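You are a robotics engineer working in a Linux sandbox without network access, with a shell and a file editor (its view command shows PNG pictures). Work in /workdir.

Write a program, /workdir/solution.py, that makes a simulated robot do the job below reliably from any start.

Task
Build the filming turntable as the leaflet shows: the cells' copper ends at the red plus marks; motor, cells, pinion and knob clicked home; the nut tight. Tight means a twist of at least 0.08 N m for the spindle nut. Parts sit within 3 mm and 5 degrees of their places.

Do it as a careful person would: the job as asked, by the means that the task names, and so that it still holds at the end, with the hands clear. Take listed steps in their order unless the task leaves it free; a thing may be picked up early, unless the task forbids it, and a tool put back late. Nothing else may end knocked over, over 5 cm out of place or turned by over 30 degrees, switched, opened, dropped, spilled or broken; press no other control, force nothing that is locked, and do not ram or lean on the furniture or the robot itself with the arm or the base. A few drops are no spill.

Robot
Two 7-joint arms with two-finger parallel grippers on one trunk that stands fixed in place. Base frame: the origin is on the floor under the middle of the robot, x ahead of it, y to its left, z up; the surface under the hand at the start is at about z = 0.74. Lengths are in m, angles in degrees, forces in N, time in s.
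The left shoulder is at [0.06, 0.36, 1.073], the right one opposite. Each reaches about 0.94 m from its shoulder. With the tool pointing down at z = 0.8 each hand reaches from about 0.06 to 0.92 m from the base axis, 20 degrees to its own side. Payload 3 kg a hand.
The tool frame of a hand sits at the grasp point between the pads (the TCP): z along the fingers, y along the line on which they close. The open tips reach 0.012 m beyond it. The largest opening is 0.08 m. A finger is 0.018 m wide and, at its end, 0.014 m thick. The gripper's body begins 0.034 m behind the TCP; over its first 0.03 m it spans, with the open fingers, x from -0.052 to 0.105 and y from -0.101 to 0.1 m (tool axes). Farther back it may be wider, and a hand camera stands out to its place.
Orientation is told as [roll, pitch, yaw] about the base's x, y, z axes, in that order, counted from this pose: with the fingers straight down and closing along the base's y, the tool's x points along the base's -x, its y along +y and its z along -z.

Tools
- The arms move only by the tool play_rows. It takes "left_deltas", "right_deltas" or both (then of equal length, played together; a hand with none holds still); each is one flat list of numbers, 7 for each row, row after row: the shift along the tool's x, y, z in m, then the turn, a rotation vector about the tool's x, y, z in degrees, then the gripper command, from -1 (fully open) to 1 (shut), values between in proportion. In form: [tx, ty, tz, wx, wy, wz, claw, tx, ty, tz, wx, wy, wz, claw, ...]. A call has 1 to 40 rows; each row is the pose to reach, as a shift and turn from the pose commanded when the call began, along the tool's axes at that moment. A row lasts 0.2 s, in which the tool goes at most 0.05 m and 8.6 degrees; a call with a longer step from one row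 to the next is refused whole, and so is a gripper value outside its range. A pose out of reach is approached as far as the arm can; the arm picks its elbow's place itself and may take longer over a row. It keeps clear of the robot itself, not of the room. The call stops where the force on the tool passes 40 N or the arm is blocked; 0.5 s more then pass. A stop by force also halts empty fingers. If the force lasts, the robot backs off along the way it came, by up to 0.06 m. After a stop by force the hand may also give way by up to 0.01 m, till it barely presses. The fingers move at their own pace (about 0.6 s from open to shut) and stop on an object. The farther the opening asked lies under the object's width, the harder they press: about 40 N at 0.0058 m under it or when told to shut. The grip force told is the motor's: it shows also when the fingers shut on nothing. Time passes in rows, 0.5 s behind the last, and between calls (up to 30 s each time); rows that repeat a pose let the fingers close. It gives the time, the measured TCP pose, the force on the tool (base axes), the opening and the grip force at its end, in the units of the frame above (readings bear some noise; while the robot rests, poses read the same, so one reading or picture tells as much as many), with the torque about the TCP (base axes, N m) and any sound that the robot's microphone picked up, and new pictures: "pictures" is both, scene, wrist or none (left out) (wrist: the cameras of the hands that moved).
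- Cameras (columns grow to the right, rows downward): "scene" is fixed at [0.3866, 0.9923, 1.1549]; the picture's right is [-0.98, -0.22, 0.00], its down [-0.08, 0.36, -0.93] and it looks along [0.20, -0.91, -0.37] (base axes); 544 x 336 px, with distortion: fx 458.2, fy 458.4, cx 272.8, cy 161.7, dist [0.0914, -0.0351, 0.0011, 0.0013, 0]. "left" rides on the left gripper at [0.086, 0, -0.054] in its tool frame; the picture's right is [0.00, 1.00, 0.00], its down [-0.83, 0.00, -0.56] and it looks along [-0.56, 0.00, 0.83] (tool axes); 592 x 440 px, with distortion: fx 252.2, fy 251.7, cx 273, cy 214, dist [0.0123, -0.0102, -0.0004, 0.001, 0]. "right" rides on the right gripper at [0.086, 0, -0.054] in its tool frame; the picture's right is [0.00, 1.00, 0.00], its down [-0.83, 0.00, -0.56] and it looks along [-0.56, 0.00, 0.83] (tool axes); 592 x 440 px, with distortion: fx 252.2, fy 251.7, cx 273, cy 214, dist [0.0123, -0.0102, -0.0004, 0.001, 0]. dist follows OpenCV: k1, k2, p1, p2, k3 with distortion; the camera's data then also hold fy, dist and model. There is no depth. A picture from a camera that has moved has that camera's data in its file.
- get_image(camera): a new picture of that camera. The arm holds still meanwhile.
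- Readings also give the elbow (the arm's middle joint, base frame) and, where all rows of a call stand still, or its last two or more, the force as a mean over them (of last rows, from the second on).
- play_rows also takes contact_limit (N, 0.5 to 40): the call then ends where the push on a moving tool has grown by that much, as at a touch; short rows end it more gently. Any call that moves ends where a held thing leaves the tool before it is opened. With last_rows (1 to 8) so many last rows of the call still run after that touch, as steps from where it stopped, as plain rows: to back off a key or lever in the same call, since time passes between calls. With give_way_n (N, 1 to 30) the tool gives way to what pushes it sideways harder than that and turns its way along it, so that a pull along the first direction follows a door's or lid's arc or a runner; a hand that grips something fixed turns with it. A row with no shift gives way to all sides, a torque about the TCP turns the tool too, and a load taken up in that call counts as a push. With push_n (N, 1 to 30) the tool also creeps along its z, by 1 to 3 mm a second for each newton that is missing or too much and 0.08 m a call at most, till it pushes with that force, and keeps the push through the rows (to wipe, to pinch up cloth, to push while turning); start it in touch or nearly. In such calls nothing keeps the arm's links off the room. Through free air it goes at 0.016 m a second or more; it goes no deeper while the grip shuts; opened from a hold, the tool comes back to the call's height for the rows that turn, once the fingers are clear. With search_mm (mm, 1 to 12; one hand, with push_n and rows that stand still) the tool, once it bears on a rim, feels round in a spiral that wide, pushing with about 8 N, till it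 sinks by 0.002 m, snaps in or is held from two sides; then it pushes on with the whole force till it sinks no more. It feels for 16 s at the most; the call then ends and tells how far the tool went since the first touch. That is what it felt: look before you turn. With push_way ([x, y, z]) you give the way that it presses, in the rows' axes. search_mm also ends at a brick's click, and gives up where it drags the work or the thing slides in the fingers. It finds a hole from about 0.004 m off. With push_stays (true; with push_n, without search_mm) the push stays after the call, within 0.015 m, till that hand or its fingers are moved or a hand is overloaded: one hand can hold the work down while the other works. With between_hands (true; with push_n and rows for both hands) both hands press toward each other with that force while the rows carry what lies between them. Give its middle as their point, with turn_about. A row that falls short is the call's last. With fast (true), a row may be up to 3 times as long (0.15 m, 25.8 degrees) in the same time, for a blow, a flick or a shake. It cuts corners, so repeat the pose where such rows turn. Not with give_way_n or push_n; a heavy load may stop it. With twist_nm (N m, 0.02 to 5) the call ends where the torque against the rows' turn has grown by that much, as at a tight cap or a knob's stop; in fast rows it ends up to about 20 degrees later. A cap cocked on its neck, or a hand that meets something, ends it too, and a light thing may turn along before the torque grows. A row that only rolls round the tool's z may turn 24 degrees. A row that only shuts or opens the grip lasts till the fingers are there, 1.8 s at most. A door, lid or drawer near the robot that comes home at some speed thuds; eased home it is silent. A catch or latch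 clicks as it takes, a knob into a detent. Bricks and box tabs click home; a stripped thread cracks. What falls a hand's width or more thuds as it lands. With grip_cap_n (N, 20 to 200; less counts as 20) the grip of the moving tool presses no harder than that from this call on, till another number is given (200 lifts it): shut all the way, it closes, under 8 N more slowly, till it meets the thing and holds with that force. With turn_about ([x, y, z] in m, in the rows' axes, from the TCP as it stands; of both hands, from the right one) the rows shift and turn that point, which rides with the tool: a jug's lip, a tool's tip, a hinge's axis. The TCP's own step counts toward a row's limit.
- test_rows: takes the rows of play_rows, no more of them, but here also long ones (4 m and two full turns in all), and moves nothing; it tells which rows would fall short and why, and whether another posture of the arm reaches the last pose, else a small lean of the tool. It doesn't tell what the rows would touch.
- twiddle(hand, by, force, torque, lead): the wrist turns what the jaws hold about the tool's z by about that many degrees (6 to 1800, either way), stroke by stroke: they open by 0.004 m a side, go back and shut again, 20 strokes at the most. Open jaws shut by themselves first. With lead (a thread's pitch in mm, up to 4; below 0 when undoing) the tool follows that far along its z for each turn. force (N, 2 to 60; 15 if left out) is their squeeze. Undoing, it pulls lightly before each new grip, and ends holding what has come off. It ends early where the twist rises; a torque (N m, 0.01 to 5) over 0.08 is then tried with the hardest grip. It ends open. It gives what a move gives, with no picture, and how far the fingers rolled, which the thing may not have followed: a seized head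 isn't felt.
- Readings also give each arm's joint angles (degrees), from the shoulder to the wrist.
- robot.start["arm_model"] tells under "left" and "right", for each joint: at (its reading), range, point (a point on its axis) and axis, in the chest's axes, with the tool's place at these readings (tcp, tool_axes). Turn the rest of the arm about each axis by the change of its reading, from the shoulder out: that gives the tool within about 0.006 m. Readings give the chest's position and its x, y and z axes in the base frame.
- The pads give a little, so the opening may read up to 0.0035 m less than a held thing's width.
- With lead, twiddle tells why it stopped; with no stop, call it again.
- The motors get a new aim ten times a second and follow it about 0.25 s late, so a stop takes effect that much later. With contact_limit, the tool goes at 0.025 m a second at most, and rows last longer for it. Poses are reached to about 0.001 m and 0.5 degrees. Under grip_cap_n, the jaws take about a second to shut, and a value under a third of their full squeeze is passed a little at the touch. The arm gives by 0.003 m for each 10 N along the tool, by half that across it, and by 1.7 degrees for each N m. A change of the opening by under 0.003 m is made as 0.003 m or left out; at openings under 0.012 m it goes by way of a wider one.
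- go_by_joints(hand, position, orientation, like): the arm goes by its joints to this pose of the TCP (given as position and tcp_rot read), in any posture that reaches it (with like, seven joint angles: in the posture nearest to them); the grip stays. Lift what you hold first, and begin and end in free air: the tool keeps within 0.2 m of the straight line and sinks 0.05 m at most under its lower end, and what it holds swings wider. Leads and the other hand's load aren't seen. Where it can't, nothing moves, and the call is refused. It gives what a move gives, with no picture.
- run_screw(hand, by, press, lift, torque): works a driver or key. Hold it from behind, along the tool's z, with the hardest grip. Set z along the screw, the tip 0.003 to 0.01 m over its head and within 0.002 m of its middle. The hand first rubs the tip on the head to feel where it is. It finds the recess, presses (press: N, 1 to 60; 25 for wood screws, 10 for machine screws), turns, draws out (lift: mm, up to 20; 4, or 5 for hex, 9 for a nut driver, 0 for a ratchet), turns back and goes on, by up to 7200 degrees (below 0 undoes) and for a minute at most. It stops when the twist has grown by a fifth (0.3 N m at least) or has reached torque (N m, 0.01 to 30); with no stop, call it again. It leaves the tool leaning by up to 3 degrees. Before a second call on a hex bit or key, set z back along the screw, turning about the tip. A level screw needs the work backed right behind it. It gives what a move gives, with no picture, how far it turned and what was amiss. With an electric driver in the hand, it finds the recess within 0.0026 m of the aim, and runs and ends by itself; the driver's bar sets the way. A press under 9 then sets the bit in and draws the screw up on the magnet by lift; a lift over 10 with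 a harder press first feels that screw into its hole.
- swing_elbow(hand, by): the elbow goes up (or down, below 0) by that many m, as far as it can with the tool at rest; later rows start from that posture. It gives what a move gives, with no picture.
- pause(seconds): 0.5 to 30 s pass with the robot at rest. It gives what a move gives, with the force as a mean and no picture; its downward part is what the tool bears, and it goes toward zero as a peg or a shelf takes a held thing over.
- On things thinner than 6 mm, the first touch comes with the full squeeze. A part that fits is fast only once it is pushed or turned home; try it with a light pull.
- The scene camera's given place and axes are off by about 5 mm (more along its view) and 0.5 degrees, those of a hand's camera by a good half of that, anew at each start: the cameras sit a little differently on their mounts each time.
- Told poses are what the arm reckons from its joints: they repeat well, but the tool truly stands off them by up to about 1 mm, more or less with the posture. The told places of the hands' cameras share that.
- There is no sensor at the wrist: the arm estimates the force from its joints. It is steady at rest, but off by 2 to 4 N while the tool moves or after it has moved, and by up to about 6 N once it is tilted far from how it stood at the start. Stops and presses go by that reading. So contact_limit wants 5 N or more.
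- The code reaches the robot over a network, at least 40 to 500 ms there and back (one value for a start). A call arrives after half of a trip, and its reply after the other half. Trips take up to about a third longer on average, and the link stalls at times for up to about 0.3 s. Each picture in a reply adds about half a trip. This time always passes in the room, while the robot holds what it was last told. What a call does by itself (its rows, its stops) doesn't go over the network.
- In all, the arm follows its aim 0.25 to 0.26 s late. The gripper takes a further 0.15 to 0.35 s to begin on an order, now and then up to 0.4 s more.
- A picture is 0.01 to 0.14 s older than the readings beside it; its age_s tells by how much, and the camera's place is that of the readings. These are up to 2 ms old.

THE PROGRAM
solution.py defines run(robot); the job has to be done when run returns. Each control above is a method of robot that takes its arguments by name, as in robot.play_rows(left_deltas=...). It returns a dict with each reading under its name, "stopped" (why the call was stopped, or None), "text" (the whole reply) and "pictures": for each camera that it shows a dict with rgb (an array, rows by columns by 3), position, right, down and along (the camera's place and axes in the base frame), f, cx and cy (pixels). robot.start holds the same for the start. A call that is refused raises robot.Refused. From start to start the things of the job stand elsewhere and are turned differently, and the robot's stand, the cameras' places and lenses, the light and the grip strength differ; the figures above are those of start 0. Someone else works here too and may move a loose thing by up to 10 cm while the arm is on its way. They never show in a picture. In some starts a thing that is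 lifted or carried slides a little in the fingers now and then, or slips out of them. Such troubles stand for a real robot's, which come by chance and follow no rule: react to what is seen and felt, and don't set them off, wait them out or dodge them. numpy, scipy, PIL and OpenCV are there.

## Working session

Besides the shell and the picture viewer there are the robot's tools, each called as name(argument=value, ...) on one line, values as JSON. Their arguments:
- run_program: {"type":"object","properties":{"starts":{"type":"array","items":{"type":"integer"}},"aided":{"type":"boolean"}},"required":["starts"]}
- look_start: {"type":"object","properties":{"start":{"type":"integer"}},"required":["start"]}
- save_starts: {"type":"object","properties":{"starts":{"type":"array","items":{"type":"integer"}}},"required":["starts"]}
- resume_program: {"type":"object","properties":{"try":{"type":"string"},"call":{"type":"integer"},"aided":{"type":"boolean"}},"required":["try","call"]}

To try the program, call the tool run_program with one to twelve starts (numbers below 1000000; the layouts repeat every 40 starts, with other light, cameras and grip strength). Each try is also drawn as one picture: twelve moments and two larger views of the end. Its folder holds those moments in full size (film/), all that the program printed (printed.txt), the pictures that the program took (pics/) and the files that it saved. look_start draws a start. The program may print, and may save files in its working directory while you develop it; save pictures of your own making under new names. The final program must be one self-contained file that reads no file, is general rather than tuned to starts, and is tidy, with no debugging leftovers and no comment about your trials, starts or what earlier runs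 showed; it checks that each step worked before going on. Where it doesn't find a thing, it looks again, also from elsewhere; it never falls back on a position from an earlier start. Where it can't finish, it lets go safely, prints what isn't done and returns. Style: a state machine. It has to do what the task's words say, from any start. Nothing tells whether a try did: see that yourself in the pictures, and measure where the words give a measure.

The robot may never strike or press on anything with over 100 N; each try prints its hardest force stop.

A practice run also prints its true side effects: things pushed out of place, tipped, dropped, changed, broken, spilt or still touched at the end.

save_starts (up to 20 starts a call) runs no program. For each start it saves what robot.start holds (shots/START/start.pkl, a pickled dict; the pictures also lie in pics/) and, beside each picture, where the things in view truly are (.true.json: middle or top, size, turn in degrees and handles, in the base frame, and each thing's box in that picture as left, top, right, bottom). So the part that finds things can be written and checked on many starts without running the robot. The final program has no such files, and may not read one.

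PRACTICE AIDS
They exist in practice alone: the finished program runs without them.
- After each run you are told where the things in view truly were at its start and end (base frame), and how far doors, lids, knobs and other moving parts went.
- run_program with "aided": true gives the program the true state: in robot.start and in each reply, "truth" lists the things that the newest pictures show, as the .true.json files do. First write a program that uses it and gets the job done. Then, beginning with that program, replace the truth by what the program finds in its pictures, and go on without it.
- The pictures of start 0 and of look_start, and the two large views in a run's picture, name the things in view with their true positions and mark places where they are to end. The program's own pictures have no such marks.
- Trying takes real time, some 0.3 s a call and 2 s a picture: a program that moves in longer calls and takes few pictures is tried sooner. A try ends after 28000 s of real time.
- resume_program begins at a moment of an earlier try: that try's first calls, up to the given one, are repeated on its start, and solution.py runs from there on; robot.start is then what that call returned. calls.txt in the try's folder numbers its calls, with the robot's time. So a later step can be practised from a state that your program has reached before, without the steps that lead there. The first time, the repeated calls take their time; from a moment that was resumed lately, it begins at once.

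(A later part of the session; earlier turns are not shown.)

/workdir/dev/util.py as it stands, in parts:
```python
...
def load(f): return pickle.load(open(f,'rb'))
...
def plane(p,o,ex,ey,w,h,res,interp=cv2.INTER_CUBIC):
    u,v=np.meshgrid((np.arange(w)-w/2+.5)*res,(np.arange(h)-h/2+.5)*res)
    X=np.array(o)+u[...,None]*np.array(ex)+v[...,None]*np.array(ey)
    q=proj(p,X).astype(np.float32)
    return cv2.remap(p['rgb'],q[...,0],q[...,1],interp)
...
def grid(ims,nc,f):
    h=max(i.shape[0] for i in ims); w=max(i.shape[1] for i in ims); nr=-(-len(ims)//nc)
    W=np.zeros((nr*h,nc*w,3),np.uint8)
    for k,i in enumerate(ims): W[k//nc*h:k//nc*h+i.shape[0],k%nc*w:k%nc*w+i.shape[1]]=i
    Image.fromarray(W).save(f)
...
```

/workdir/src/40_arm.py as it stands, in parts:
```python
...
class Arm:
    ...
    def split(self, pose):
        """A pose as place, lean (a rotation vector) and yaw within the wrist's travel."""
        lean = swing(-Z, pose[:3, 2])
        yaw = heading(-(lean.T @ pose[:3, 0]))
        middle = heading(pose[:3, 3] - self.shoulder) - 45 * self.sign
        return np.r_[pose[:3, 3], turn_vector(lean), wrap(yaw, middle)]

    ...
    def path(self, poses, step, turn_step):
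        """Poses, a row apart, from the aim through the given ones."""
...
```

```bash
cd /workdir; cat src/10_geometry.py src/20_kit.py
```

```text
"""Builds the filming turntable from the kit, in the order of its leaflet.

The hand cameras find the housing, the board and the parts by fitting solid models to the
pictures. A state machine then takes each part through: look, pick, carry, seat, check.
Lengths are in millimetres and angles in degrees; frames are 4 x 4 matrices.
"""
import itertools
from dataclasses import dataclass, field

import cv2
import numpy as np
from scipy.spatial.transform import Rotation

X, Y, Z = np.eye(3)
TABLE_Z = 740.0
BOARD_THICKNESS = 8.0


# ---------------------------------------------------------------------------------------------
# Frames
# ---------------------------------------------------------------------------------------------

def unit(v):
    return v / np.maximum(np.linalg.norm(v, axis=-1, keepdims=True), 1e-12)


def turn(vector):
    """Rotation matrix of a rotation vector in degrees."""
    return cv2.Rodrigues(np.radians(np.asarray(vector, float)))[0]


def turn_vector(rotation):
    return Rotation.from_matrix(rotation).as_rotvec(degrees=True)


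def angle_between(a, b):
    return float(np.degrees(np.arccos(np.clip(unit(a) @ unit(b), -1, 1))))


def swing(a, b):
    """The shortest rotation that takes direction a to direction b."""
    axis = np.cross(a, b)
    if np.linalg.norm(axis) < 1e-9:
        axis = np.cross(a, X if abs(unit(a)[0]) < 0.9 else Y)
    return turn(unit(axis) * angle_between(a, b))


def frame(place=(0, 0, 0), rotation=None):
    result = np.eye(4)
    result[:3, 3] = place
    if rotation is not None:
        result[:3, :3] = rotation
    return result


def level_frame(x, y, z, yaw=0.0):
    return frame((x, y, z), turn(Z * yaw))


def axis_frame(place, axis):
    """A frame for a round thing: its z is the given axis."""
    return frame(place, swing(Z, axis))


def inverse(pose):
    return frame(-pose[:3, :3].T @ pose[:3, 3], pose[:3, :3].T)


def carry(pose, points):
    return np.asarray(points, float) @ pose[:3, :3].T + pose[:3, 3]


def shifted(pose, shift):
    return frame(pose[:3, 3] + shift, pose[:3, :3])


def heading(vector):
    return float(np.degrees(np.arctan2(vector[1], vector[0])))


def wrap(angle, middle=0.0):
    return (angle - middle + 180) % 360 - 180 + middle


def ramp(value, low, high):
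    """0 at low, 1 at high, and linear in between."""
    return np.clip((value - low) / (high - low), 0, 1)


# ---------------------------------------------------------------------------------------------
# Solids: what a camera sees of them and how far things are from them
# ---------------------------------------------------------------------------------------------

SKIN = 0.15


def midpoints(half, spacing):
    count = max(1, int(round(2 * half / spacing)))
    return (np.arange(count) + 0.5) * 2 * half / count - half, 2 * half / count


def slab(origin, rays, half):
    rays = np.where(np.abs(rays) < 1e-9, 1e-9, rays)
    a, b = (-half - origin) / rays, (half - origin) / rays
    return np.minimum(a, b), np.maximum(a, b)


class Round:
    """A cylinder or tube along z, with the paint of its side and of its ends."""

    def __init__(self, radius, low, high, side='grey', ends=None, bore=0.0, at=(0, 0)):
        self.pose = frame((*at, (low + high) / 2))
        self.radius, self.bore, self.half = radius, bore, (high - low) / 2
        self.side, self.ends = side, ends or side

    @staticmethod
    def ring(radius, spacing):
        count = max(10, int(2 * np.pi * radius / spacing))
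        angle = 2 * np.pi * (np.arange(count) + 0.5) / count
        return np.column_stack([np.cos(angle), np.sin(angle), 0 * angle]), 2 * np.pi * radius / count

    def creases(self, spacing):
        """Points on the sharp edges, and the piece of edge that each stands for."""
        for radius in filter(None, (self.radius, self.bore)):
            out, step = self.ring(radius, spacing)
            for z in (-self.half, self.half):
                yield out * radius + Z * z, np.cross(Z, out) * step

    def outline(self, eye, spacing):
        """The same for the two lines along which the side turns away from the eye."""
        far = np.hypot(eye[0], eye[1])
        if far > self.radius:
            heights, step = midpoints(self.half, spacing)
            for sign in (-1, 1):
                angle = np.arctan2(eye[1], eye[0]) + sign * np.arccos(self.radius / far)
                foot = self.radius * np.array([np.cos(angle), np.sin(angle), 0])
                yield foot + heights[:, None] * Z, np.tile(Z * step, (len(heights), 1))

    def faces(self, spacing):
        """Points on the surface, the area vector of each, and their paint."""
        out, step = self.ring(self.radius, spacing)
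        heights, rise = midpoints(self.half, spacing)
        for z in heights:
            yield out * self.radius + Z * z, out * step * rise, self.side
        radii, width = midpoints((self.radius - self.bore) / 2, spacing)
        for radius in radii + (self.radius + self.bore) / 2:
            out, step = self.ring(radius, spacing)
            for sign in (-1, 1):
                yield out * radius + Z * sign * self.half, 0 * out + Z * sign * step * width, self.ends

    def hit(self, origin, rays):
        a = np.maximum(rays[:, 0] ** 2 + rays[:, 1] ** 2, 1e-12)
        b = rays[:, :2] @ origin[:2]

        def crossing(radius):
            root = b * b - a * (origin[:2] @ origin[:2] - radius * radius)
            width = np.sqrt(np.maximum(root, 0))
            return np.where(root > 0, (-b - width) / a, np.inf), (-b + width) / a

        near, far = slab(origin[2], rays[:, 2], max(self.half - SKIN, 0.01))
        enter, leave = crossing(self.radius - SKIN)
        near, far = np.maximum(near, enter), np.minimum(far, leave)
        if self.bore:
            enter, leave = crossing(self.bore + SKIN)
            near = np.where((near > enter) & (near < leave), leave, near)
        return np.where((near < far) & (near > 0), near, np.inf)

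    def distance(self, points):
        radius = np.hypot(points[..., 0], points[..., 1])
        across = np.maximum(radius - self.radius, self.bore - radius if self.bore else -np.inf)
        along = np.abs(points[..., 2]) - self.half
        outside = np.hypot(np.maximum(across, 0), np.maximum(along, 0))
        return outside + np.minimum(np.maximum(across, along), 0)


class Block:
    """A box, given by its extent along x, y and z in a frame."""

    def __init__(self, xs, ys, zs, paint='grey', within=None):
        extent = np.array([xs, ys, zs], float)
        self.pose = (np.eye(4) if within is None else within) @ frame(extent.mean(axis=1))
        self.half, self.paint = np.abs(extent[:, 1] - extent[:, 0]) / 2, paint
        self.corners = self.half * np.array(list(itertools.product((-1, 1), repeat=3)))

    def creases(self, spacing):
        for k, axis in enumerate((X, Y, Z)):
            places, step = midpoints(self.half[k], spacing)
            for corner in self.corners[self.corners[:, k] > 0] * (1 - axis):
                yield corner + places[:, None] * axis, np.tile(axis * step, (len(places), 1))

    def outline(self, eye, spacing):
        return ()

    def faces(self, spacing):
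        for k, axis in enumerate((X, Y, Z)):
            us, du = midpoints(self.half[k - 1], spacing)
            vs, dv = midpoints(self.half[k - 2], spacing)
            grid = np.zeros((len(us) * len(vs), 3))
            grid[:, k - 1], grid[:, k - 2] = np.repeat(us, len(vs)), np.tile(vs, len(us))
            for sign in (-1, 1):
                yield grid + sign * self.half * axis, 0 * grid + sign * axis * du * dv, self.paint

    def hit(self, origin, rays):
        near, far = slab(origin, rays, np.maximum(self.half - SKIN, 0.01))
        near, far = near.max(axis=1), far.min(axis=1)
        return np.where((near < far) & (near > 0), near, np.inf)

    def distance(self, points):
        over = np.abs(points) - self.half
        return np.linalg.norm(np.maximum(over, 0), axis=-1) + np.minimum(over.max(axis=-1), 0)


class Shape:
    """A rigid thing made of cylinders and boxes."""

    def __init__(self, solids, spacing=1.5, patch=2.5):
        self.solids, self.spacing = solids, spacing
        self.inward = [inverse(solid.pose) for solid in solids]
        self.points, self.pieces = self._gather((s, c) for s in solids for c in s.creases(spacing))
        faces = [(s, f) for s in solids for f in s.faces(patch)]
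        spots, areas = self._gather((s, f[:2]) for s, f in faces)
        paints = np.concatenate([[f[2]] * len(f[0]) for _, f in faces])
        bare = self.distance(spots + 0.05 * unit(areas)) > 0
        self.spots, self.areas, self.paints = spots[bare], areas[bare], paints[bare]
        self.size = float(np.linalg.norm(self.points, axis=1).max())

    @staticmethod
    def _gather(items):
        moved = [(carry(s.pose, p), v @ s.pose[:3, :3].T) for s, (p, v) in items]
        return tuple(np.concatenate([m[k] for m in moved] + [np.empty((0, 3))]) for k in (0, 1))

    def hides(self, eye, points):
        """Which of the points the shape covers, as seen from the eye."""
        reach = np.linalg.norm(points - eye, axis=1)
        rays = (points - eye) / reach[:, None]
        first = np.full(len(points), np.inf)
        for solid, inward in zip(self.solids, self.inward):
            first = np.minimum(first, solid.hit(carry(inward, eye), rays @ inward[:3, :3].T))
        return first < reach - 0.1

    def edges(self, eye):
        """The edges that the eye sees: points, and the piece of edge at each."""
        points, pieces = self._gather(
            (solid, line) for solid, inward in zip(self.solids, self.inward)
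            for line in solid.outline(carry(inward, eye), self.spacing))
        points, pieces = np.vstack([self.points, points]), np.vstack([self.pieces, pieces])
        seen = ~self.hides(eye, points)
        return points[seen], pieces[seen]

    def surface(self, eye):
        """The surface that the eye sees: points, the solid angle of each, and their paint."""
        sight = eye - self.spots
        angle = np.sum(self.areas * sight, axis=1) / np.linalg.norm(sight, axis=1) ** 3
        seen = np.flatnonzero(angle > 0)
        seen = seen[~self.hides(eye, self.spots[seen])]
        return self.spots[seen], angle[seen], self.paints[seen]

    def distance(self, points):
        return np.min([solid.distance(carry(inward, points))
                       for solid, inward in zip(self.solids, self.inward)], axis=0)


# ---------------------------------------------------------------------------------------------
# The kit and the hand
# ---------------------------------------------------------------------------------------------

def cradle(x, y, floor):
    """Two U-shaped saddles for a cell that lies along y."""
    for dy in (-18, 18):
        ys = (y + dy - 3, y + dy + 3)
        yield Block((x - 7.6, x + 7.6), ys, (floor, floor + 4))
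        for sign in (-1, 1):
            yield Block((x + sign * 7.6, x + sign * 10.6), ys, (floor, floor + 11))


def fork(within, floor, top):
    """Two slotted plates for a roller whose axle lies along y."""
    for sign in (-1, 1):
        ys = (sign * 5.9, sign * 8.9)
        yield Block((-2.5, 2.5), ys, (floor, top - 7), within=within)
        for side in (-1, 1):
            yield Block((side * 2.5, side * 6.6), ys, (floor, top), within=within)


FORKS = [level_frame(0, 0, 0, yaw) @ frame((0, 70, 0)) for yaw in (-120, 120, 0)]
PLUS_MARKS = [(45, -19), (-45, -19)]
POST = (18.8, -39.1)

HOUSING = Shape(
    [Round(90, 0, 34, bore=86), Round(86, 0, 6),
     Round(8, 6, 24), Round(4, 24, 65),
     Round(16.6, 6, 12.5, bore=14.3, at=(0, -52)),
     Round(5, 6, 24, at=POST), Round(2, 24, 38, at=POST),
     Block((-126, -88), (-21, 21), (0, 22)), Round(3, 22, 30, at=(-108, 0))]
    + [s for x in (45, -45) for s in cradle(x, 18, 6)]
    + [Block((x - 5, x + 5), ys, (6, 23)) for x in (45, -45) for ys in ((-10.5, -7), (43, 46.5))]
    + [s for place in FORKS for s in fork(place, 6, 35)]
    + [Block((x - a, x + a), (y - b, y + b), (6, 6.3), 'red')
       for x, y in PLUS_MARKS for a, b in ((4, 0.8), (0.8, 4))],
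    spacing=2.5, patch=6)

SLAB = Shape([Block((-165, 165), (-400, 400), (-BOARD_THICKNESS, 0), 'board')], spacing=5, patch=40)
HOLDERS = Shape(
    [s for x in (-60, -110) for s in cradle(x, 165, 0)]
    + [s for x in (-5, 45, 95) for s in fork(frame((x, 165, 0)), 0, 19)]
    + [Round(12, 0, 7, at=(-25, -225)), Round(3.5, 7, 11, at=(-25, -225)),
       Round(6, 0, 7, at=(-100, -215)), Round(1.5, 7, 11, at=(-100, -215)),
       Round(5, 0, 7, at=(-35, -150)), Round(1.5, 7, 11, at=(-35, -150))],
    spacing=2, patch=4)
LEAFLET = Shape([Block((-2, 2), (-210, 210), (0, 326), within=frame(rotation=turn(Y * 36)))],
                spacing=6, patch=12)

MOTOR = Shape([Round(13.7, -13, -5.5), Round(13.7, -5.5, 0.5, 'blue'), Round(13.7, 0.5, 3.8),
               Round(4.3, 3.8, 5, 'brass'), Round(2, 5, 13)])
CELL = Shape([Round(7.1, -24, 11, 'green'), Round(7.1, 11, 24, 'copper', 'green')])
PINION = Shape([Round(9, -4.5, 4.5, 'brass', bore=2.3)], patch=2)
SMALL_GEAR = Shape([Round(14.3, -6, 0, 'red', bore=2.3), Round(6, 0, 6, 'red', bore=2.3)])
LARGE_GEAR = Shape([Round(30.2, -7, -1, 'blue', bore=4.4), Round(12, -1, 7, 'blue', bore=4.4)],
                   spacing=2, patch=4)
ROLLER = Shape([Round(8, -5, 5, 'orange'), Round(2, -11, -5), Round(2, 5, 11)], spacing=1.2, patch=2)
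KNOB = Shape([Round(11, -8, 7.5, 'black'), Round(8, 7.5, 8)])
PLATTER = Shape([Round(92, -8, -3, 'black', bore=4.4), Round(17, -3, 8, bore=4.4)], spacing=3, patch=8)
NUT = Shape([Round(13, -6.5, 6.5, bore=4.3)])
PLINTH = Shape([Round(28, -16, 16)], spacing=2.5, patch=5)

FINGER_TIP = 12.0
HAND_BODY = Shape([Block((-20, 20), (-101, 101), (-60, -34)), Block((-30, 30), (-103, 103), (-110, -60)),
                   Block((-53, -30), (-18, 18), (-85, -45)), Block((73, 111), (-16, 16), (-84, -46))],
                  spacing=5, patch=12)
FINGER = Shape([Block((-9, 9), (0, 14.5), (-7, FINGER_TIP)), Block((-9.5, 9.5), (8, 20), (-15, -7)),
                Block((-10.5, 10.5), (10, 26.5), (-34, -15))], spacing=2, patch=4)


def hand_things(tool, opening):
    """The hand as a list of (shape, pose)."""
    return [(HAND_BODY, tool)] + [(FINGER, tool @ level_frame(0, 0, 0, yaw) @ frame(Y * opening / 2))
                                  for yaw in (0, 180)]
```

```bash
cd /workdir; cat src/30_vision.py src/40_arm.py dev/collect.py dev/build.sh; cat runs/011_start0/calls.txt | head -80
```

```text
class Lens: pass
class View:
    def __init__(self, picture, lens, tool, opening):
        self.raw=dict(picture=picture,tool=tool,opening=opening)
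# ---------------------------------------------------------------------------------------------
# The arms
# ---------------------------------------------------------------------------------------------

FINGERS_DOWN = np.diag([-1.0, 1.0, -1.0])
FULL_OPENING = 80.0
TRAVEL_Z = 875.0
CAMERA_PLACE = np.array([86.0, 0, -54])
CAMERA_ALONG = np.array([-0.5625, 0, 0.8268])


def hand_rotation(yaw, pitch=0.0):
    """Fingers down; the camera looks toward the yaw, and a positive pitch raises it."""
    return turn(Z * yaw) @ turn(Y * pitch) @ FINGERS_DOWN


def looking_pose(target, distance, yaw, pitch=0.0):
    rotation = hand_rotation(yaw, pitch)
    return frame(target - rotation @ (CAMERA_ALONG * distance + CAMERA_PLACE), rotation)


class Arm:
    """One arm with its hand and camera. It keeps track of the pose that was last commanded."""

    def __init__(self, robot, side):
        self.robot, self.side = robot, side
        self.sign = 1 if side == 'left' else -1
        model = robot.start['arm_model'][side]
        self.shoulder = 1000 * (np.array(robot.start['chest position']) + model['point'][0])
        self.lens = Lens()
        self.read(robot.start)
        self.aim, self.aim_readings = self.tool, 1
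        self.asked_opening = min(self.opening, FULL_OPENING)

    def read(self, reply):
        angles = reply[self.side + '_tcp_rot']
        rotation = Rotation.from_euler('xyz', angles, degrees=True).as_matrix() @ FINGERS_DOWN
        self.tool = frame(1000 * np.array(reply[self.side + '_position']), rotation)
        self.opening = 1000 * reply[self.side + '_gripper_width']
        self.force = np.array(reply.get(self.side + '_mean force') or reply[self.side + '_ft_force'])
        self.text, self.stopped = reply['text'], reply['stopped']

    def call(self, name, **arguments):
        reply = getattr(self.robot, name)(**arguments)
        self.read(reply)
        return reply

    def forget_aim(self):
        self.aim, self.aim_readings = self.tool, 0

    def split(self, pose):
        """A pose as place, lean (a rotation vector) and yaw within the wrist's travel."""
        lean = swing(-Z, pose[:3, 2])
        yaw = heading(-(lean.T @ pose[:3, 0]))
        middle = heading(pose[:3, 3] - self.shoulder) - 45 * self.sign
        return np.r_[pose[:3, 3], turn_vector(lean), wrap(yaw, middle)]

    def strain(self, pose):
        """Below 1 where the arm reaches the pose with room to spare; lower is easier."""
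        span = pose[:3, 3] - 207 * pose[:3, 2] - self.shoulder
        along = span @ pose[:3, 2]
        stretch = np.hypot(np.sqrt(span @ span - along * along) - 88, along)
        middle = heading(pose[:3, 3] - self.shoulder) - 45 * self.sign
        twist = abs(self.split(pose)[6] - middle)
        return max((stretch - 560) / 150, (420 - stretch) / 130, (twist - 70) / 70, 0)

    def path(self, poses, step, turn_step):
        """Poses, a row apart, from the aim through the given ones."""
        last = self.split(self.aim)
        for pose in poses:
            goal = self.split(pose)
            change = goal - last
            count = max(1, np.linalg.norm(change[:3]) / step,
                        (np.linalg.norm(change[3:6]) + abs(change[6])) / turn_step)
            for share in np.linspace(0, 1, int(np.ceil(count)) + 1)[1:]:
                state = last + share * change
                yield frame(state[:3], turn(state[3:6]) @ hand_rotation(state[6]))
            last = goal

    def play(self, poses, **options):
        """One call of rows. False if it was stopped or fell short."""
        back, rows = inverse(self.aim), []
        for pose in poses:
            relative = back @ pose
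            rows += [*relative[:3, 3] / 1000, *turn_vector(relative[:3, :3]),
                     1 - 2 * self.asked_opening / FULL_OPENING]
        self.call('play_rows', **{self.side + '_deltas': [float(v) for v in rows]}, **options)
        if self.stopped or 'out of reach' in self.text or 'push_n' in options:
            self.forget_aim()
            return not self.stopped and 'out of reach' not in self.text
        self.aim = poses[-1]
        return True

    def move(self, *poses, opening=None, step=40.0, **options):
        """Goes through the poses in straight lines. False if it didn't get there."""
        if opening is not None:
            self.asked_opening = float(np.clip(opening, 0, FULL_OPENING))
        rows = list(self.path(poses, step, 8.0)) + [poses[-1]]
        size = 20 if abs(self.split(poses[-1])[6] - self.split(self.aim)[6]) > 130 else 40
        for first in range(0, len(rows), size):
            if not self.play(rows[first:first + size], **options):
                return False
        self.aim_readings += 1
        error = self.tool[:3, 3] - self.aim[:3, 3]
        if np.linalg.norm(error) > 2:
            self.aim_readings = 1
        share = 1 / min(self.aim_readings, 8)
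        off = turn(share * turn_vector(self.tool[:3, :3] @ self.aim[:3, :3].T))
        self.aim = frame(self.aim[:3, 3] + share * error, off @ self.aim[:3, :3])
        return True

    def travel(self, pose, height=TRAVEL_Z, **options):
        """Goes up, across and down."""
        def raised(p):
            return shifted(p, Z * max(0.0, height - p[2, 3]))
        return self.move(raised(self.aim), raised(pose), pose, **options)

    def set_opening(self, opening):
        self.asked_opening = float(np.clip(opening, 0, FULL_OPENING))
        self.play([self.aim] * 4)

    def park(self):
        self.travel(frame((330, 560 * self.sign, 1000), hand_rotation(0)))

    def look(self):
        picture = self.robot.get_image(camera=self.side)['pictures'][self.side]
        return View(picture, self.lens, self.tool, self.opening)


import pickle
NAMES={'gear motor':'motor','green cell':'cell','brass pinion':'pinion','small gear':'small gear','large gear':'large gear','orange roller':'roller','speed knob':'knob','black platter':'platter','spindle nut':'nut','display plinth':'plinth'}
def run(robot):
    arms={s:Arm(robot,s) for s in ('left','right')}
    data=[]; truth={}
    def shot(arm,tag):
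        r=robot.get_image(camera=arm.side)
        data.append(dict(tag=tag,side=arm.side,picture=r['pictures'][arm.side],tool=arm.tool,opening=arm.opening,truth=r['truth']))
        return r['truth']
    seen=list(robot.start['truth'])
    for side,other in (('right','left'),('left','right')):
        arm=arms[side]; arms[other].park()
        for y in (330,0):
            arm.travel(frame((540,y*arm.sign,1000),hand_rotation(0,15))); seen=shot(arm,'survey')+seen
        H=np.array([t for t in seen if 'housing' in t['name']][0]['centre'])*1000+[18,0,-20]
        az=heading(H-arm.shoulder)
        for yaw,pitch,d in ((-40,0,190),(20,0,230),(80,20,200),(150,0,190)):
            if not arm.move(looking_pose(H,d,az-arm.sign*yaw,pitch)): print('short',side,yaw,arm.strain(looking_pose(H,d,az-arm.sign*yaw,pitch)))
            shot(arm,'housing')
        for dx,dy in ((50,230),(-70,230)):
            p=looking_pose(H+[dx,dy*arm.sign,0],250,0,12)
            if not arm.travel(p): print('short survey2',arm.strain(p))
            seen=shot(arm,'survey2')+seen
        want=['gear motor','brass pinion','small gear','large gear','speed knob','spindle nut','display plinth'] if side=='right' else ['green cell','orange roller','black platter']
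        for n in want:
            done=[]
            for t in seen:
                c=np.array(t['centre'])*1000
                if t['name']!=n or any(np.linalg.norm(c-o)<15 for o in done) or len(done)>={'green cell':2,'orange roller':2}.get(n,1): continue
                done.append(c); az=heading(c-arm.shoulder)
                for k,dy in enumerate((-40,40)):
                    d=200 if 'platter' in n else 160 if 'plinth' in n else 140
                    for pitch,dd in ((0,0),(-10,15),(-20,40),(-25,90),(-28,150)):
                        p=looking_pose(c,d+dd,az+dy,pitch)
                        if arm.strain(p)<1: break
                    ok=arm.travel(p) if k==0 else arm.move(p)
                    if not ok: print('short',n,arm.strain(p),arm.stopped)
                    shot(arm,(NAMES[n],c))
    pickle.dump(data,open('data.pkl','wb'))
#!/bin/bash
cd /workdir; cat src/*.py "$@" > solution.py; python3 -c "import ast;ast.parse(open('solution.py').read())"
1 3.4 s play_rows
2 5.6 s play_rows
3 5.7 s get_image
4 8.8 s play_rows
5 8.9 s get_image
6 11.2 s play_rows
7 11.3 s get_image
8 13.8 s play_rows
9 13.9 s get_image
10 16.7 s play_rows
11 16.9 s get_image
12 20.1 s play_rows
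13 20.2 s get_image
14 24.9 s play_rows
15 27.1 s play_rows
16 27.2 s get_image
17 29.1 s play_rows
18 29.2 s get_image
19 31.3 s play_rows
20 31.4 s get_image
21 34.4 s play_rows
22 34.5 s get_image
23 38.4 s play_rows
24 38.5 s get_image
25 41.6 s play_rows
26 41.7 s get_image
27 45.4 s play_rows
28 45.5 s get_image
29 48.5 s play_rows
30 48.7 s get_image
31 52.9 s play_rows
32 53.0 s get_image
33 56.1 s play_rows
34 56.2 s get_image
35 60.1 s play_rows
36 60.2 s get_image
37 63.3 s play_rows
38 63.4 s get_image
39 67.3 s play_rows
40 67.4 s get_image
41 70.5 s play_rows
42 70.5 s get_image
43 73.8 s play_rows
44 73.9 s get_image
45 77.0 s play_rows
46 77.1 s get_image
47 80.9 s play_rows
48 83.7 s play_rows
49 83.8 s get_image
50 86.9 s play_rows
51 87.0 s get_image
52 88.9 s play_rows
53 89.0 s get_image
54 91.5 s play_rows
55 91.6 s get_image
56 94.4 s play_rows
57 94.5 s get_image
58 97.8 s play_rows
59 98.0 s get_image
60 102.6 s play_rows
61 104.6 s play_rows
62 104.8 s get_image
63 106.6 s play_rows
64 106.7 s get_image
65 109.6 s play_rows
66 109.7 s get_image
67 112.8 s play_rows
68 112.9 s get_image
69 116.8 s play_rows
70 116.9 s get_image
71 119.9 s play_rows
72 120.0 s get_image
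73 124.3 s play_rows
74 124.4 s get_image
75 127.7 s play_rows
76 127.8 s get_image
77 131.7 s play_rows
78 131.8 s get_image
79 134.9 s play_rows
80 135.0 s get_image
```

```bash
cd /workdir; ls runs/011_start0 runs/011_start0/film runs/011_start0/pics | head -120; cat runs/011_start0/printed.txt; cat dev/util.py; cat dev/lib1.py
```

```text
runs/011_start0:
calls.txt
data.pkl
film
film.png
pics
printed.txt
solution.py

runs/011_start0/film:
00_0s.png
01_11s.png
02_25s.png
03_38s.png
04_53s.png
05_67s.png
06_74s.png
07_87s.png
08_103s.png
09_117s.png
10_132s.png
11_141s.png

runs/011_start0/pics:
000_left.json
000_left.png
000_right.json
000_right.png
000_scene.json
000_scene.png
004_right.json
004_right.png
006_right.json
006_right.png
009_right.json
009_right.png
011_right.json
011_right.png
014_right.json
014_right.png
016_right.json
016_right.png
020_right.json
020_right.png
022_right.json
022_right.png
025_right.json
025_right.png
027_right.json
027_right.png
030_right.json
030_right.png
032_right.json
032_right.png
035_right.json
035_right.png
037_right.json
037_right.png
040_right.json
040_right.png
042_right.json
042_right.png
045_right.json
045_right.png
047_right.json
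047_right.png
050_right.json
050_right.png
052_right.json
052_right.png
055_right.json
055_right.png
057_right.json
057_right.png
061_left.json
061_left.png
064_left.json
064_left.png
066_left.json
066_left.png
068_left.json
068_left.png
071_left.json
071_left.png
073_left.json
073_left.png
077_left.json
077_left.png
079_left.json
079_left.png
082_left.json
082_left.png
084_left.json
084_left.png
087_left.json
087_left.png
089_left.json
089_left.png
092_left.json
092_left.png
094_left.json
094_left.png
097_left.json
097_left.png
099_left.json
099_left.png
101_left.json
101_left.png
104_left.json
104_left.png
import numpy as np, cv2, pickle, glob, json
from PIL import Image
def load(f): return pickle.load(open(f,'rb'))
def Kof(p): return np.array([[p['f'],0,p['cx']],[0,p.get('fy',p['f']),p['cy']],[0,0,1.]])
def proj(p,X):
    X=np.asarray(X,float); sh=X.shape[:-1]
    Rm=np.array([p['right'],p['down'],p['along']])
    c=(X.reshape(-1,3)-p['position'])@Rm.T
    x=c[:,0]/c[:,2]; y=c[:,1]/c[:,2]; k1,k2,p1,p2,k3=p['dist']; r2=x*x+y*y
    f=1+k1*r2+k2*r2*r2+k3*r2**3
    xd=x*f+2*p1*x*y+p2*(r2+2*x*x); yd=y*f+p1*(r2+2*y*y)+2*p2*x*y
    return np.stack([p['f']*xd+p['cx'],p['fy']*yd+p['cy']],-1).reshape(sh+(2,))
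def ray(p,uv):
    n=cv2.undistortPoints(np.array(uv,float).reshape(-1,1,2),Kof(p),np.array(p['dist'],float)).reshape(-1,2)
    d=n[:,:1]*p['right']+n[:,1:]*p['down']+p['along']
    return d/np.linalg.norm(d,axis=1,keepdims=True)
def plane(p,o,ex,ey,w,h,res,interp=cv2.INTER_CUBIC):
    u,v=np.meshgrid((np.arange(w)-w/2+.5)*res,(np.arange(h)-h/2+.5)*res)
    X=np.array(o)+u[...,None]*np.array(ex)+v[...,None]*np.array(ey)
    q=proj(p,X).astype(np.float32)
    return cv2.remap(p['rgb'],q[...,0],q[...,1],interp)
def top(p,o,half,res=0.0002):
    n=int(2*half/res)
    return plane(p,o,[0,-1,0],[-1,0,0],n,n,res)
def grid(ims,nc,f):
    h=max(i.shape[0] for i in ims); w=max(i.shape[1] for i in ims); nr=-(-len(ims)//nc)
    W=np.zeros((nr*h,nc*w,3),np.uint8)
    for k,i in enumerate(ims): W[k//nc*h:k//nc*h+i.shape[0],k%nc*w:k%nc*w+i.shape[1]]=i
    Image.fromarray(W).save(f)
def zoom(im,s): return cv2.resize(im,None,fx=s,fy=s,interpolation=cv2.INTER_CUBIC)
def loadpng(f):
    p=json.load(open(f[:-4]+'.json'))
    for k in ('position','right','down','along','dist'): p[k]=np.array(p[k],float)
    p['rgb']=np.array(Image.open(f).convert('RGB')); return p
import numpy as np, cv2, os, pickle
from scipy.spatial.transform import Rotation as Rot
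R0 = np.diag([-1.0, 1.0, -1.0])
def rpy(r, p, y):
    return Rot.from_euler('xyz', [r, p, y], degrees=True).as_matrix() @ R0
CAM=np.array([0.086, 0, -0.054]); ALONG=np.array([-0.5625, 0, 0.8268])
class Arm:
    def __init__(s, robot, side):
        s.robot, s.side = robot, side
        s.take(robot.start); s.g = 1-s.w/0.04
        s.g=min(1,max(-1,s.g))
    def take(s, r):
        s.r=r; s.p=np.array(r[s.side+'_position'], float); s.R=rpy(*r[s.side+'_tcp_rot']); s.w=r[s.side+'_gripper_width']
        s.F=np.array(r.get(s.side+'_mean force') or r[s.side+'_ft_force']); return r
    def extra(s):
        return [l for l in s.r['text'].split('\n') if not l.startswith(('left_','right_','chest','time_s','left joints','right joints','pictures'))]
    def say(s, lab='', o=0):
        print(lab, np.round((s.p-o)*1000,1), s.r[s.side+'_tcp_rot'], 'F', s.F, 'w', s.w, s.r[s.side+'_grasp_force'], s.r['stopped'] or '', *s.extra())
    def go(s, p=None, R=None, w=None, step=0.04, hold=1, **kw):
        p = s.p if p is None else np.array(p, float); R = s.R if R is None else R
        if w is not None: s.g = 1-w/0.04
        rv = Rot.from_matrix(s.R.T @ R).as_rotvec(degrees=True); d = s.R.T @ (p - s.p)
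        n = max(1, int(np.ceil(max(np.linalg.norm(d)/step, np.linalg.norm(rv)/8))))
        rows = []
        for i in list(range(1, n+1)) + [n]*hold:
            rows += list(d*i/n) + list(rv*i/n) + [s.g]
        return s.take(s.robot.play_rows(**{s.side+'_deltas': [float(x) for x in rows]}, **kw))
    def exact(s, p, R, verb=False):
        p=np.array(p,float)
        for i in range(4):
            s.go(p,R,hold=2)
            e=(s.p-p)*1000; a=Rot.from_matrix(R.T@s.R).as_rotvec(degrees=True)
            if verb: print('   err',np.round(e,1),np.round(a,1))
            if np.abs(e).max()<0.15 and np.abs(a).max()<0.3: break
    def shot(s,name):
        pic=dict(s.go(pictures='wrist')['pictures'][s.side]); pic['tcp'],pic['R'],pic['width']=s.p,s.R,s.w; pickle.dump(pic, open(name+'.pkl','wb'))
        return {t['name']:t for t in s.r.get('truth',[])}
    def tell(s,name,tag,H):
        s.shot(tag)
        for t in s.r['truth']:
            if name in t['name'] or ('housing' in t['name'] and (t['yaw']!=-90 or abs(t['centre'][0]+.018-H[0])+abs(t['centre'][1]-H[1])>0.0005)): print('     truth',t['name'],np.round((np.array(t['centre'])-H)*1000),'tilt',t['tilt'],'yaw',t['yaw'])
UP=np.array([0,0,1.0])
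H=np.array([0.625,0.095,0.748])
def hp(x,y,z): return H+np.array([x,y,z])*1e-3
```

View /workdir/start0/pics/000_scene.png

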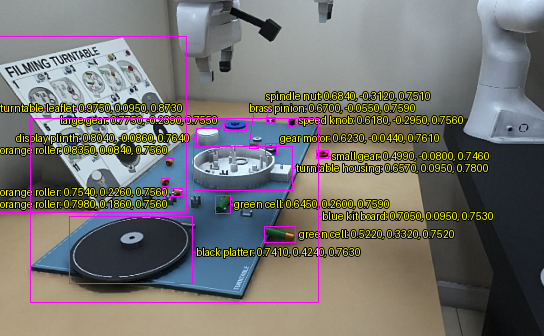

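View /workdir/runs/011_start0/film.png

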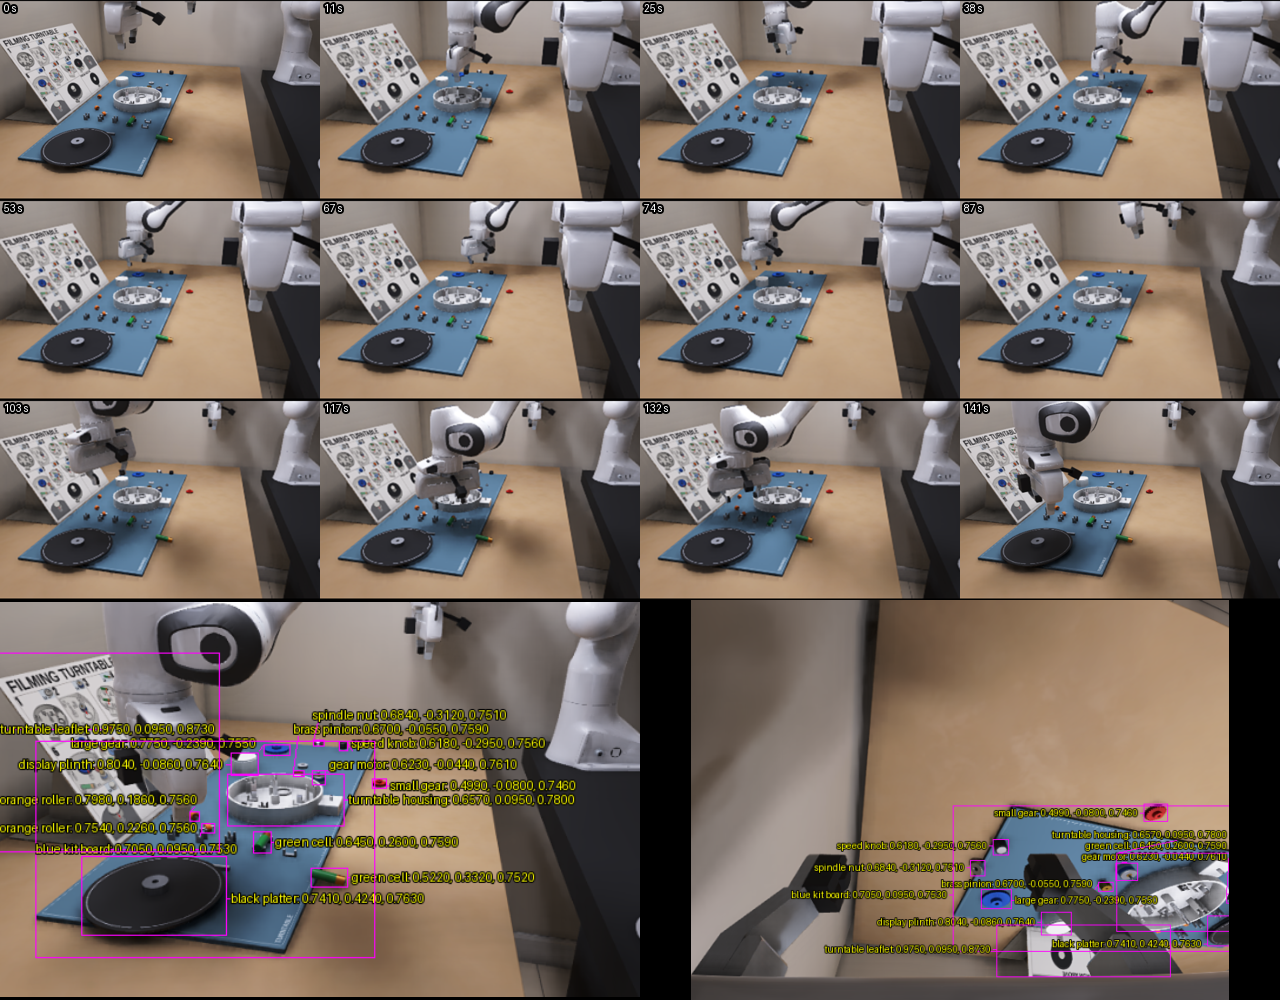

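```bash
cd /workdir; cat > tmp/a.py <<'E'
import sys; sys.path.insert(0,'dev')
from util import *
d=load('runs/011_start0/data.pkl')
print([ (i,x['tag'] if isinstance(x['tag'],str) else x['tag'][0]) for i,x in enumerate(d)])
ims=[]
for s in (0,7,12,21):
    S=load(f'shots/{s}/start.pkl')
    ims+= [S['pictures']['right']['rgb'][::-1,::-1], S['pictures']['scene']['rgb']]
    print(s,S['right_position'],S['left_position'],S['chest position'],S['pictures']['scene']['position'])
ims=[d[0]['picture']['rgb'][::-1,::-1],d[1]['picture']['rgb'][::-1,::-1]]+ims[:4]
grid(ims,2,'tmp/a.png')
E
python3 tmp/a.py
```

```text
[(0, 'survey'), (1, 'survey'), (2, 'housing'), (3, 'housing'), (4, 'housing'), (5, 'housing'), (6, 'survey2'), (7, 'survey2'), (8, 'motor'), (9, 'motor'), (10, 'pinion'), (11, 'pinion'), (12, 'small gear'), (13, 'small gear'), (14, 'large gear'), (15, 'large gear'), (16, 'knob'), (17, 'knob'), (18, 'nut'), (19, 'nut'), (20, 'plinth'), (21, 'plinth'), (22, 'survey'), (23, 'survey'), (24, 'housing'), (25, 'housing'), (26, 'housing'), (27, 'housing'), (28, 'survey2'), (29, 'survey2'), (30, 'cell'), (31, 'cell'), (32, 'cell'), (33, 'cell'), (34, 'roller'), (35, 'roller'), (36, 'roller'), (37, 'roller'), (38, 'platter'), (39, 'platter')]
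0 [0.5165, -0.1676, 1.0663] [0.6469, 0.2587, 1.0105] [-0.0001, 0.0, 1.0731] [0.3866 0.9923 1.1549]
7 [0.5143, -0.3887, 1.0266] [0.6246, 0.1959, 0.9906] [0.0001, 0.0, 1.0729] [ 0.3097 -0.0348  1.8684]
12 [0.6331, -0.2629, 1.0148] [0.6524, 0.17, 1.0754] [0.0, 0.0, 1.0729] [0.194  1.1775 1.5629]
21 [0.4969, -0.2394, 1.019] [0.6834, 0.1279, 1.0287] [0.0, -0.0, 1.073] [ 0.3533 -0.1006  1.8201]
```

View /workdir/tmp/a.png

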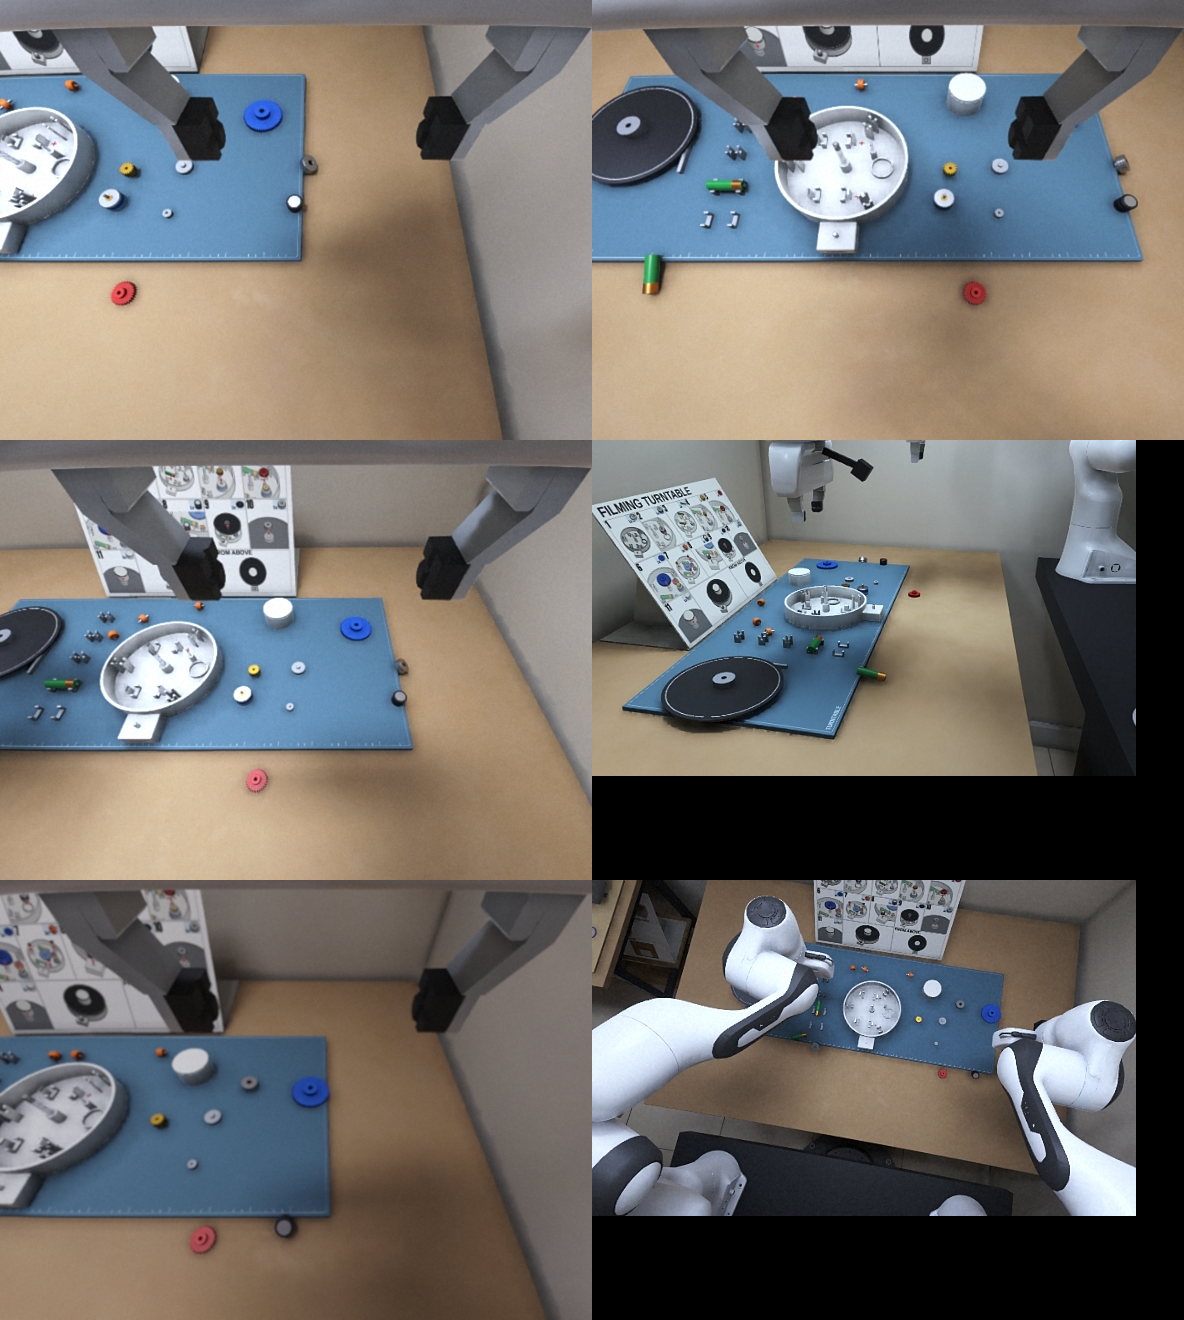

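```bash
cd /workdir; cat > tmp/a.py <<'E'
import sys; sys.path.insert(0,'dev')
from util import *
ims=[]
for s in (0,3,7,12,21,25,30,33):
    S=load(f'shots/{s}/start.pkl')
    p=S['pictures']['right']
    im=plane(p,[0.65,-0.45,0.74],[0,-1,0],[-1,0,0],300,450,0.002).copy()
    for y in (-0.5,-0.6,-0.7):
        u=int(150+(-0.45-y)/0.002); cv2.line(im,(u,0),(u,449),(255,0,0),1)
    ims.append(im)
grid(ims,4,'tmp/a.png')
E
python3 tmp/a.py
```

```text
(no output)
```

View /workdir/tmp/a.png

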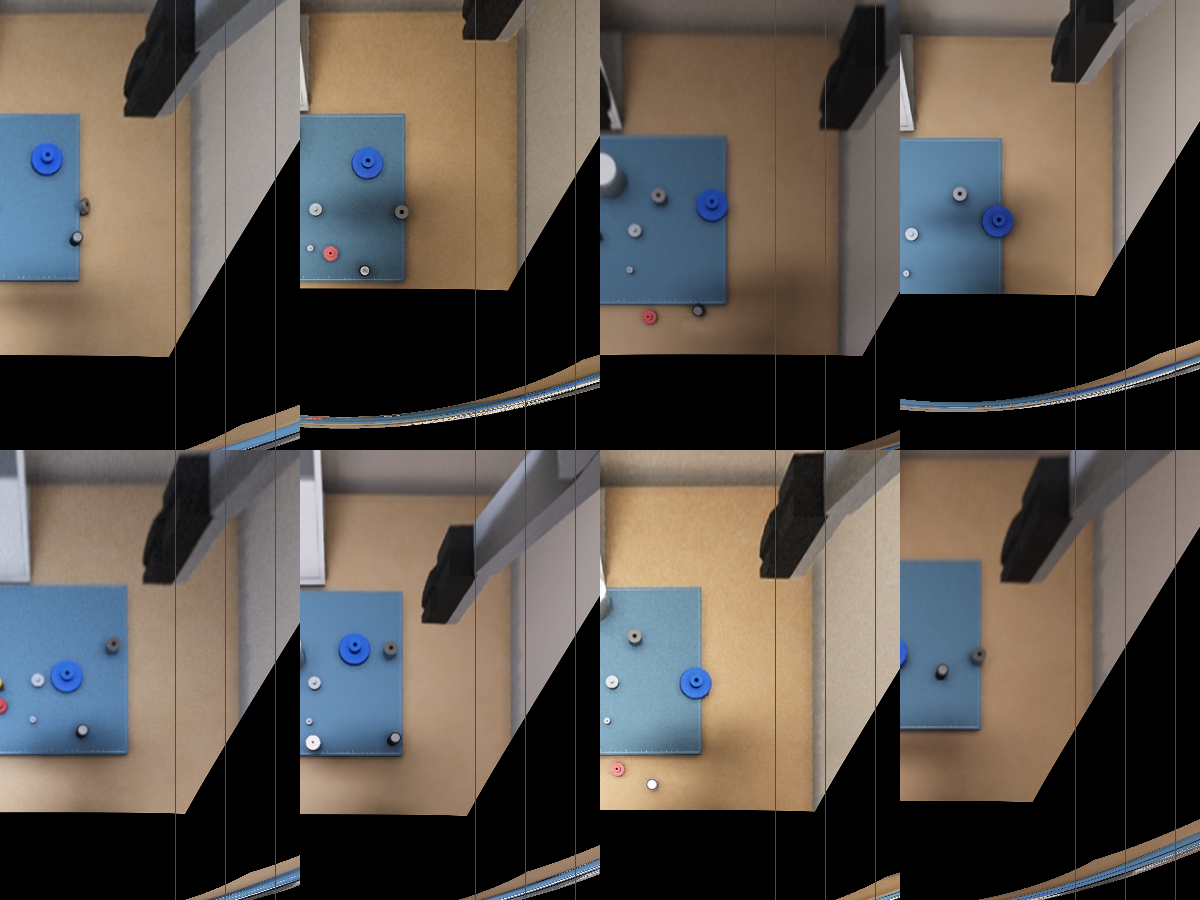

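```bash
cd /workdir
sed -i 's/frame((330, 560 \* self.sign, 1000)/frame((330, 370 * self.sign, 1000)/' src/40_arm.py; cat dev/tab.py; cat > tmp/a.py <<'E'
import json,glob,numpy as np
for s in (2,3,6,8,10,11):
    T={}
    for f in glob.glob(f'shots/{s}/pics/*.true.json'):
        for t in json.load(open(f)): T[(t['name'],tuple(t['centre']))]=t
    print(s,'; '.join(f"{k[0].split()[-1] if 'gear' not in k[0][-4:] else k[0]} {[int(round(1000*c)) for c in k[1]]} t{t['tilt']:.0f}" for k,t in sorted(T.items())))
E
python3 tmp/a.py
```

```text
import json,glob,pickle
import numpy as np
for s in range(40):
    T={}
    things=[]
    for c in ('scene','left','right'):
        for t in json.load(open(f'shots/{s}/pics/000_{c}.true.json'))['things']:
            k=(t['name'],tuple(t['centre']))
            if k not in T: T[k]=t
    d=pickle.load(open(f'shots/{s}/start.pkl','rb'))
    print('==',s,d['left_position'],d['right_position'],d['chest position'],np.round(d['pictures']['scene']['position'],2), d['pictures']['left']['f'], d['pictures']['left']['rgb'].shape)
    if s<8:
      for k,t in sorted(T.items()): print('   ',t['name'],t['centre'],t['size'],t['yaw'],t['tilt'],t['foot_top_z'])
    else:
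      for k,t in sorted(T.items()):
        if 'housing' in k[0] or 'board' in k[0]: print('   ',t['name'],t['centre'],t['size'],t['yaw'],t['tilt'],t['foot_top_z'])Traceback (most recent call last):
  File "/workdir/tmp/a.py", line 5, in <module>
    for t in json.load(open(f)): T[(t['name'],tuple(t['centre']))]=t
                                    ~^^^^^^^^
TypeError: string indices must be integers, not 'str'
```

```bash
cd /workdir; sed -i "s/json.load(open(f)):/json.load(open(f))['things']:/" tmp/a.py; python3 tmp/a.py
```

```text
2 platter [732, 383, 758] t7; board [705, -5, 753] t0; pinion [670, -155, 759] t0; plinth [752, -145, 764] t0; motor [463, -160, 753] t0; cell [563, 178, 755] t0; cell [645, 160, 759] t4; large gear [797, -293, 755] t0; roller [783, 145, 756] t0; roller [826, 68, 756] t0; roller [831, -71, 756] t0; small gear [519, -205, 746] t0; knob [633, -402, 756] t0; nut [722, -376, 754] t0; housing [657, -5, 780] t0; leaflet [975, -5, 873] t0
3 platter [794, 404, 761] t4; board [705, 45, 753] t0; pinion [670, -105, 759] t0; plinth [829, -117, 764] t0; motor [433, -180, 753] t0; cell [559, 281, 755] t9; cell [645, 210, 759] t4; large gear [770, -280, 755] t0; roller [682, 199, 756] t0; roller [776, 248, 756] t0; roller [819, 42, 756] t0; small gear [595, -209, 754] t0; knob [562, -274, 756] t0; nut [673, -344, 754] t0; housing [657, 45, 780] t0
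6 platter [710, 300, 762] t8; board [655, -55, 753] t0; pinion [620, -205, 759] t0; plinth [756, -258, 764] t0; motor [433, -172, 753] t0; cell [524, 197, 755] t9; cell [580, 180, 755] t9; large gear [661, -430, 755] t0; roller [767, -72, 756] t0; roller [786, -12, 756] t0; roller [795, 152, 756] t0; small gear [527, -209, 754] t0; knob [569, -400, 756] t0; nut [645, -358, 754] t0; housing [607, -55, 780] t0
8 platter [670, 346, 763] t8; board [655, -5, 753] t0; pinion [620, -155, 759] t0; plinth [777, -223, 764] t0; motor [504, -207, 761] t0; cell [473, 172, 752] t12; cell [595, 160, 759] t4; large gear [694, -305, 755] t0; roller [732, 149, 756] t0; roller [771, 116, 756] t0; roller [803, 10, 756] t0; small gear [554, -246, 754] t0; knob [459, -327, 748] t0; nut [620, -379, 754] t0; housing [607, -5, 780] t0
10 platter [741, 357, 763] t0; board [705, 45, 753] t0; pinion [670, -105, 759] t0; plinth [822, -1, 764] t0; motor [541, -97, 761] t0; cell [586, 165, 755] t0; cell [645, 210, 759] t4; large gear [784, -273, 755] t0; roller [780, -113, 756] t0; roller [824, 136, 756] t0; roller [830, 184, 756] t0; small gear [607, -77, 754] t0; knob [571, -225, 756] t0; nut [829, -207, 754] t0; housing [657, 45, 780] t0
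11 platter [712, 289, 763] t0; board [705, -55, 753] t0; pinion [670, -205, 759] t0; plinth [777, -198, 764] t0; motor [654, -320, 761] t0; cell [542, 116, 755] t9; cell [646, 101, 760] t1; large gear [766, -404, 755] t0; roller [708, 64, 756] t0; roller [728, 139, 756] t0; roller [841, 132, 756] t0; small gear [605, -270, 761] t0; knob [564, -342, 756] t0; nut [746, -282, 754] t0; housing [657, -55, 780] t0
```

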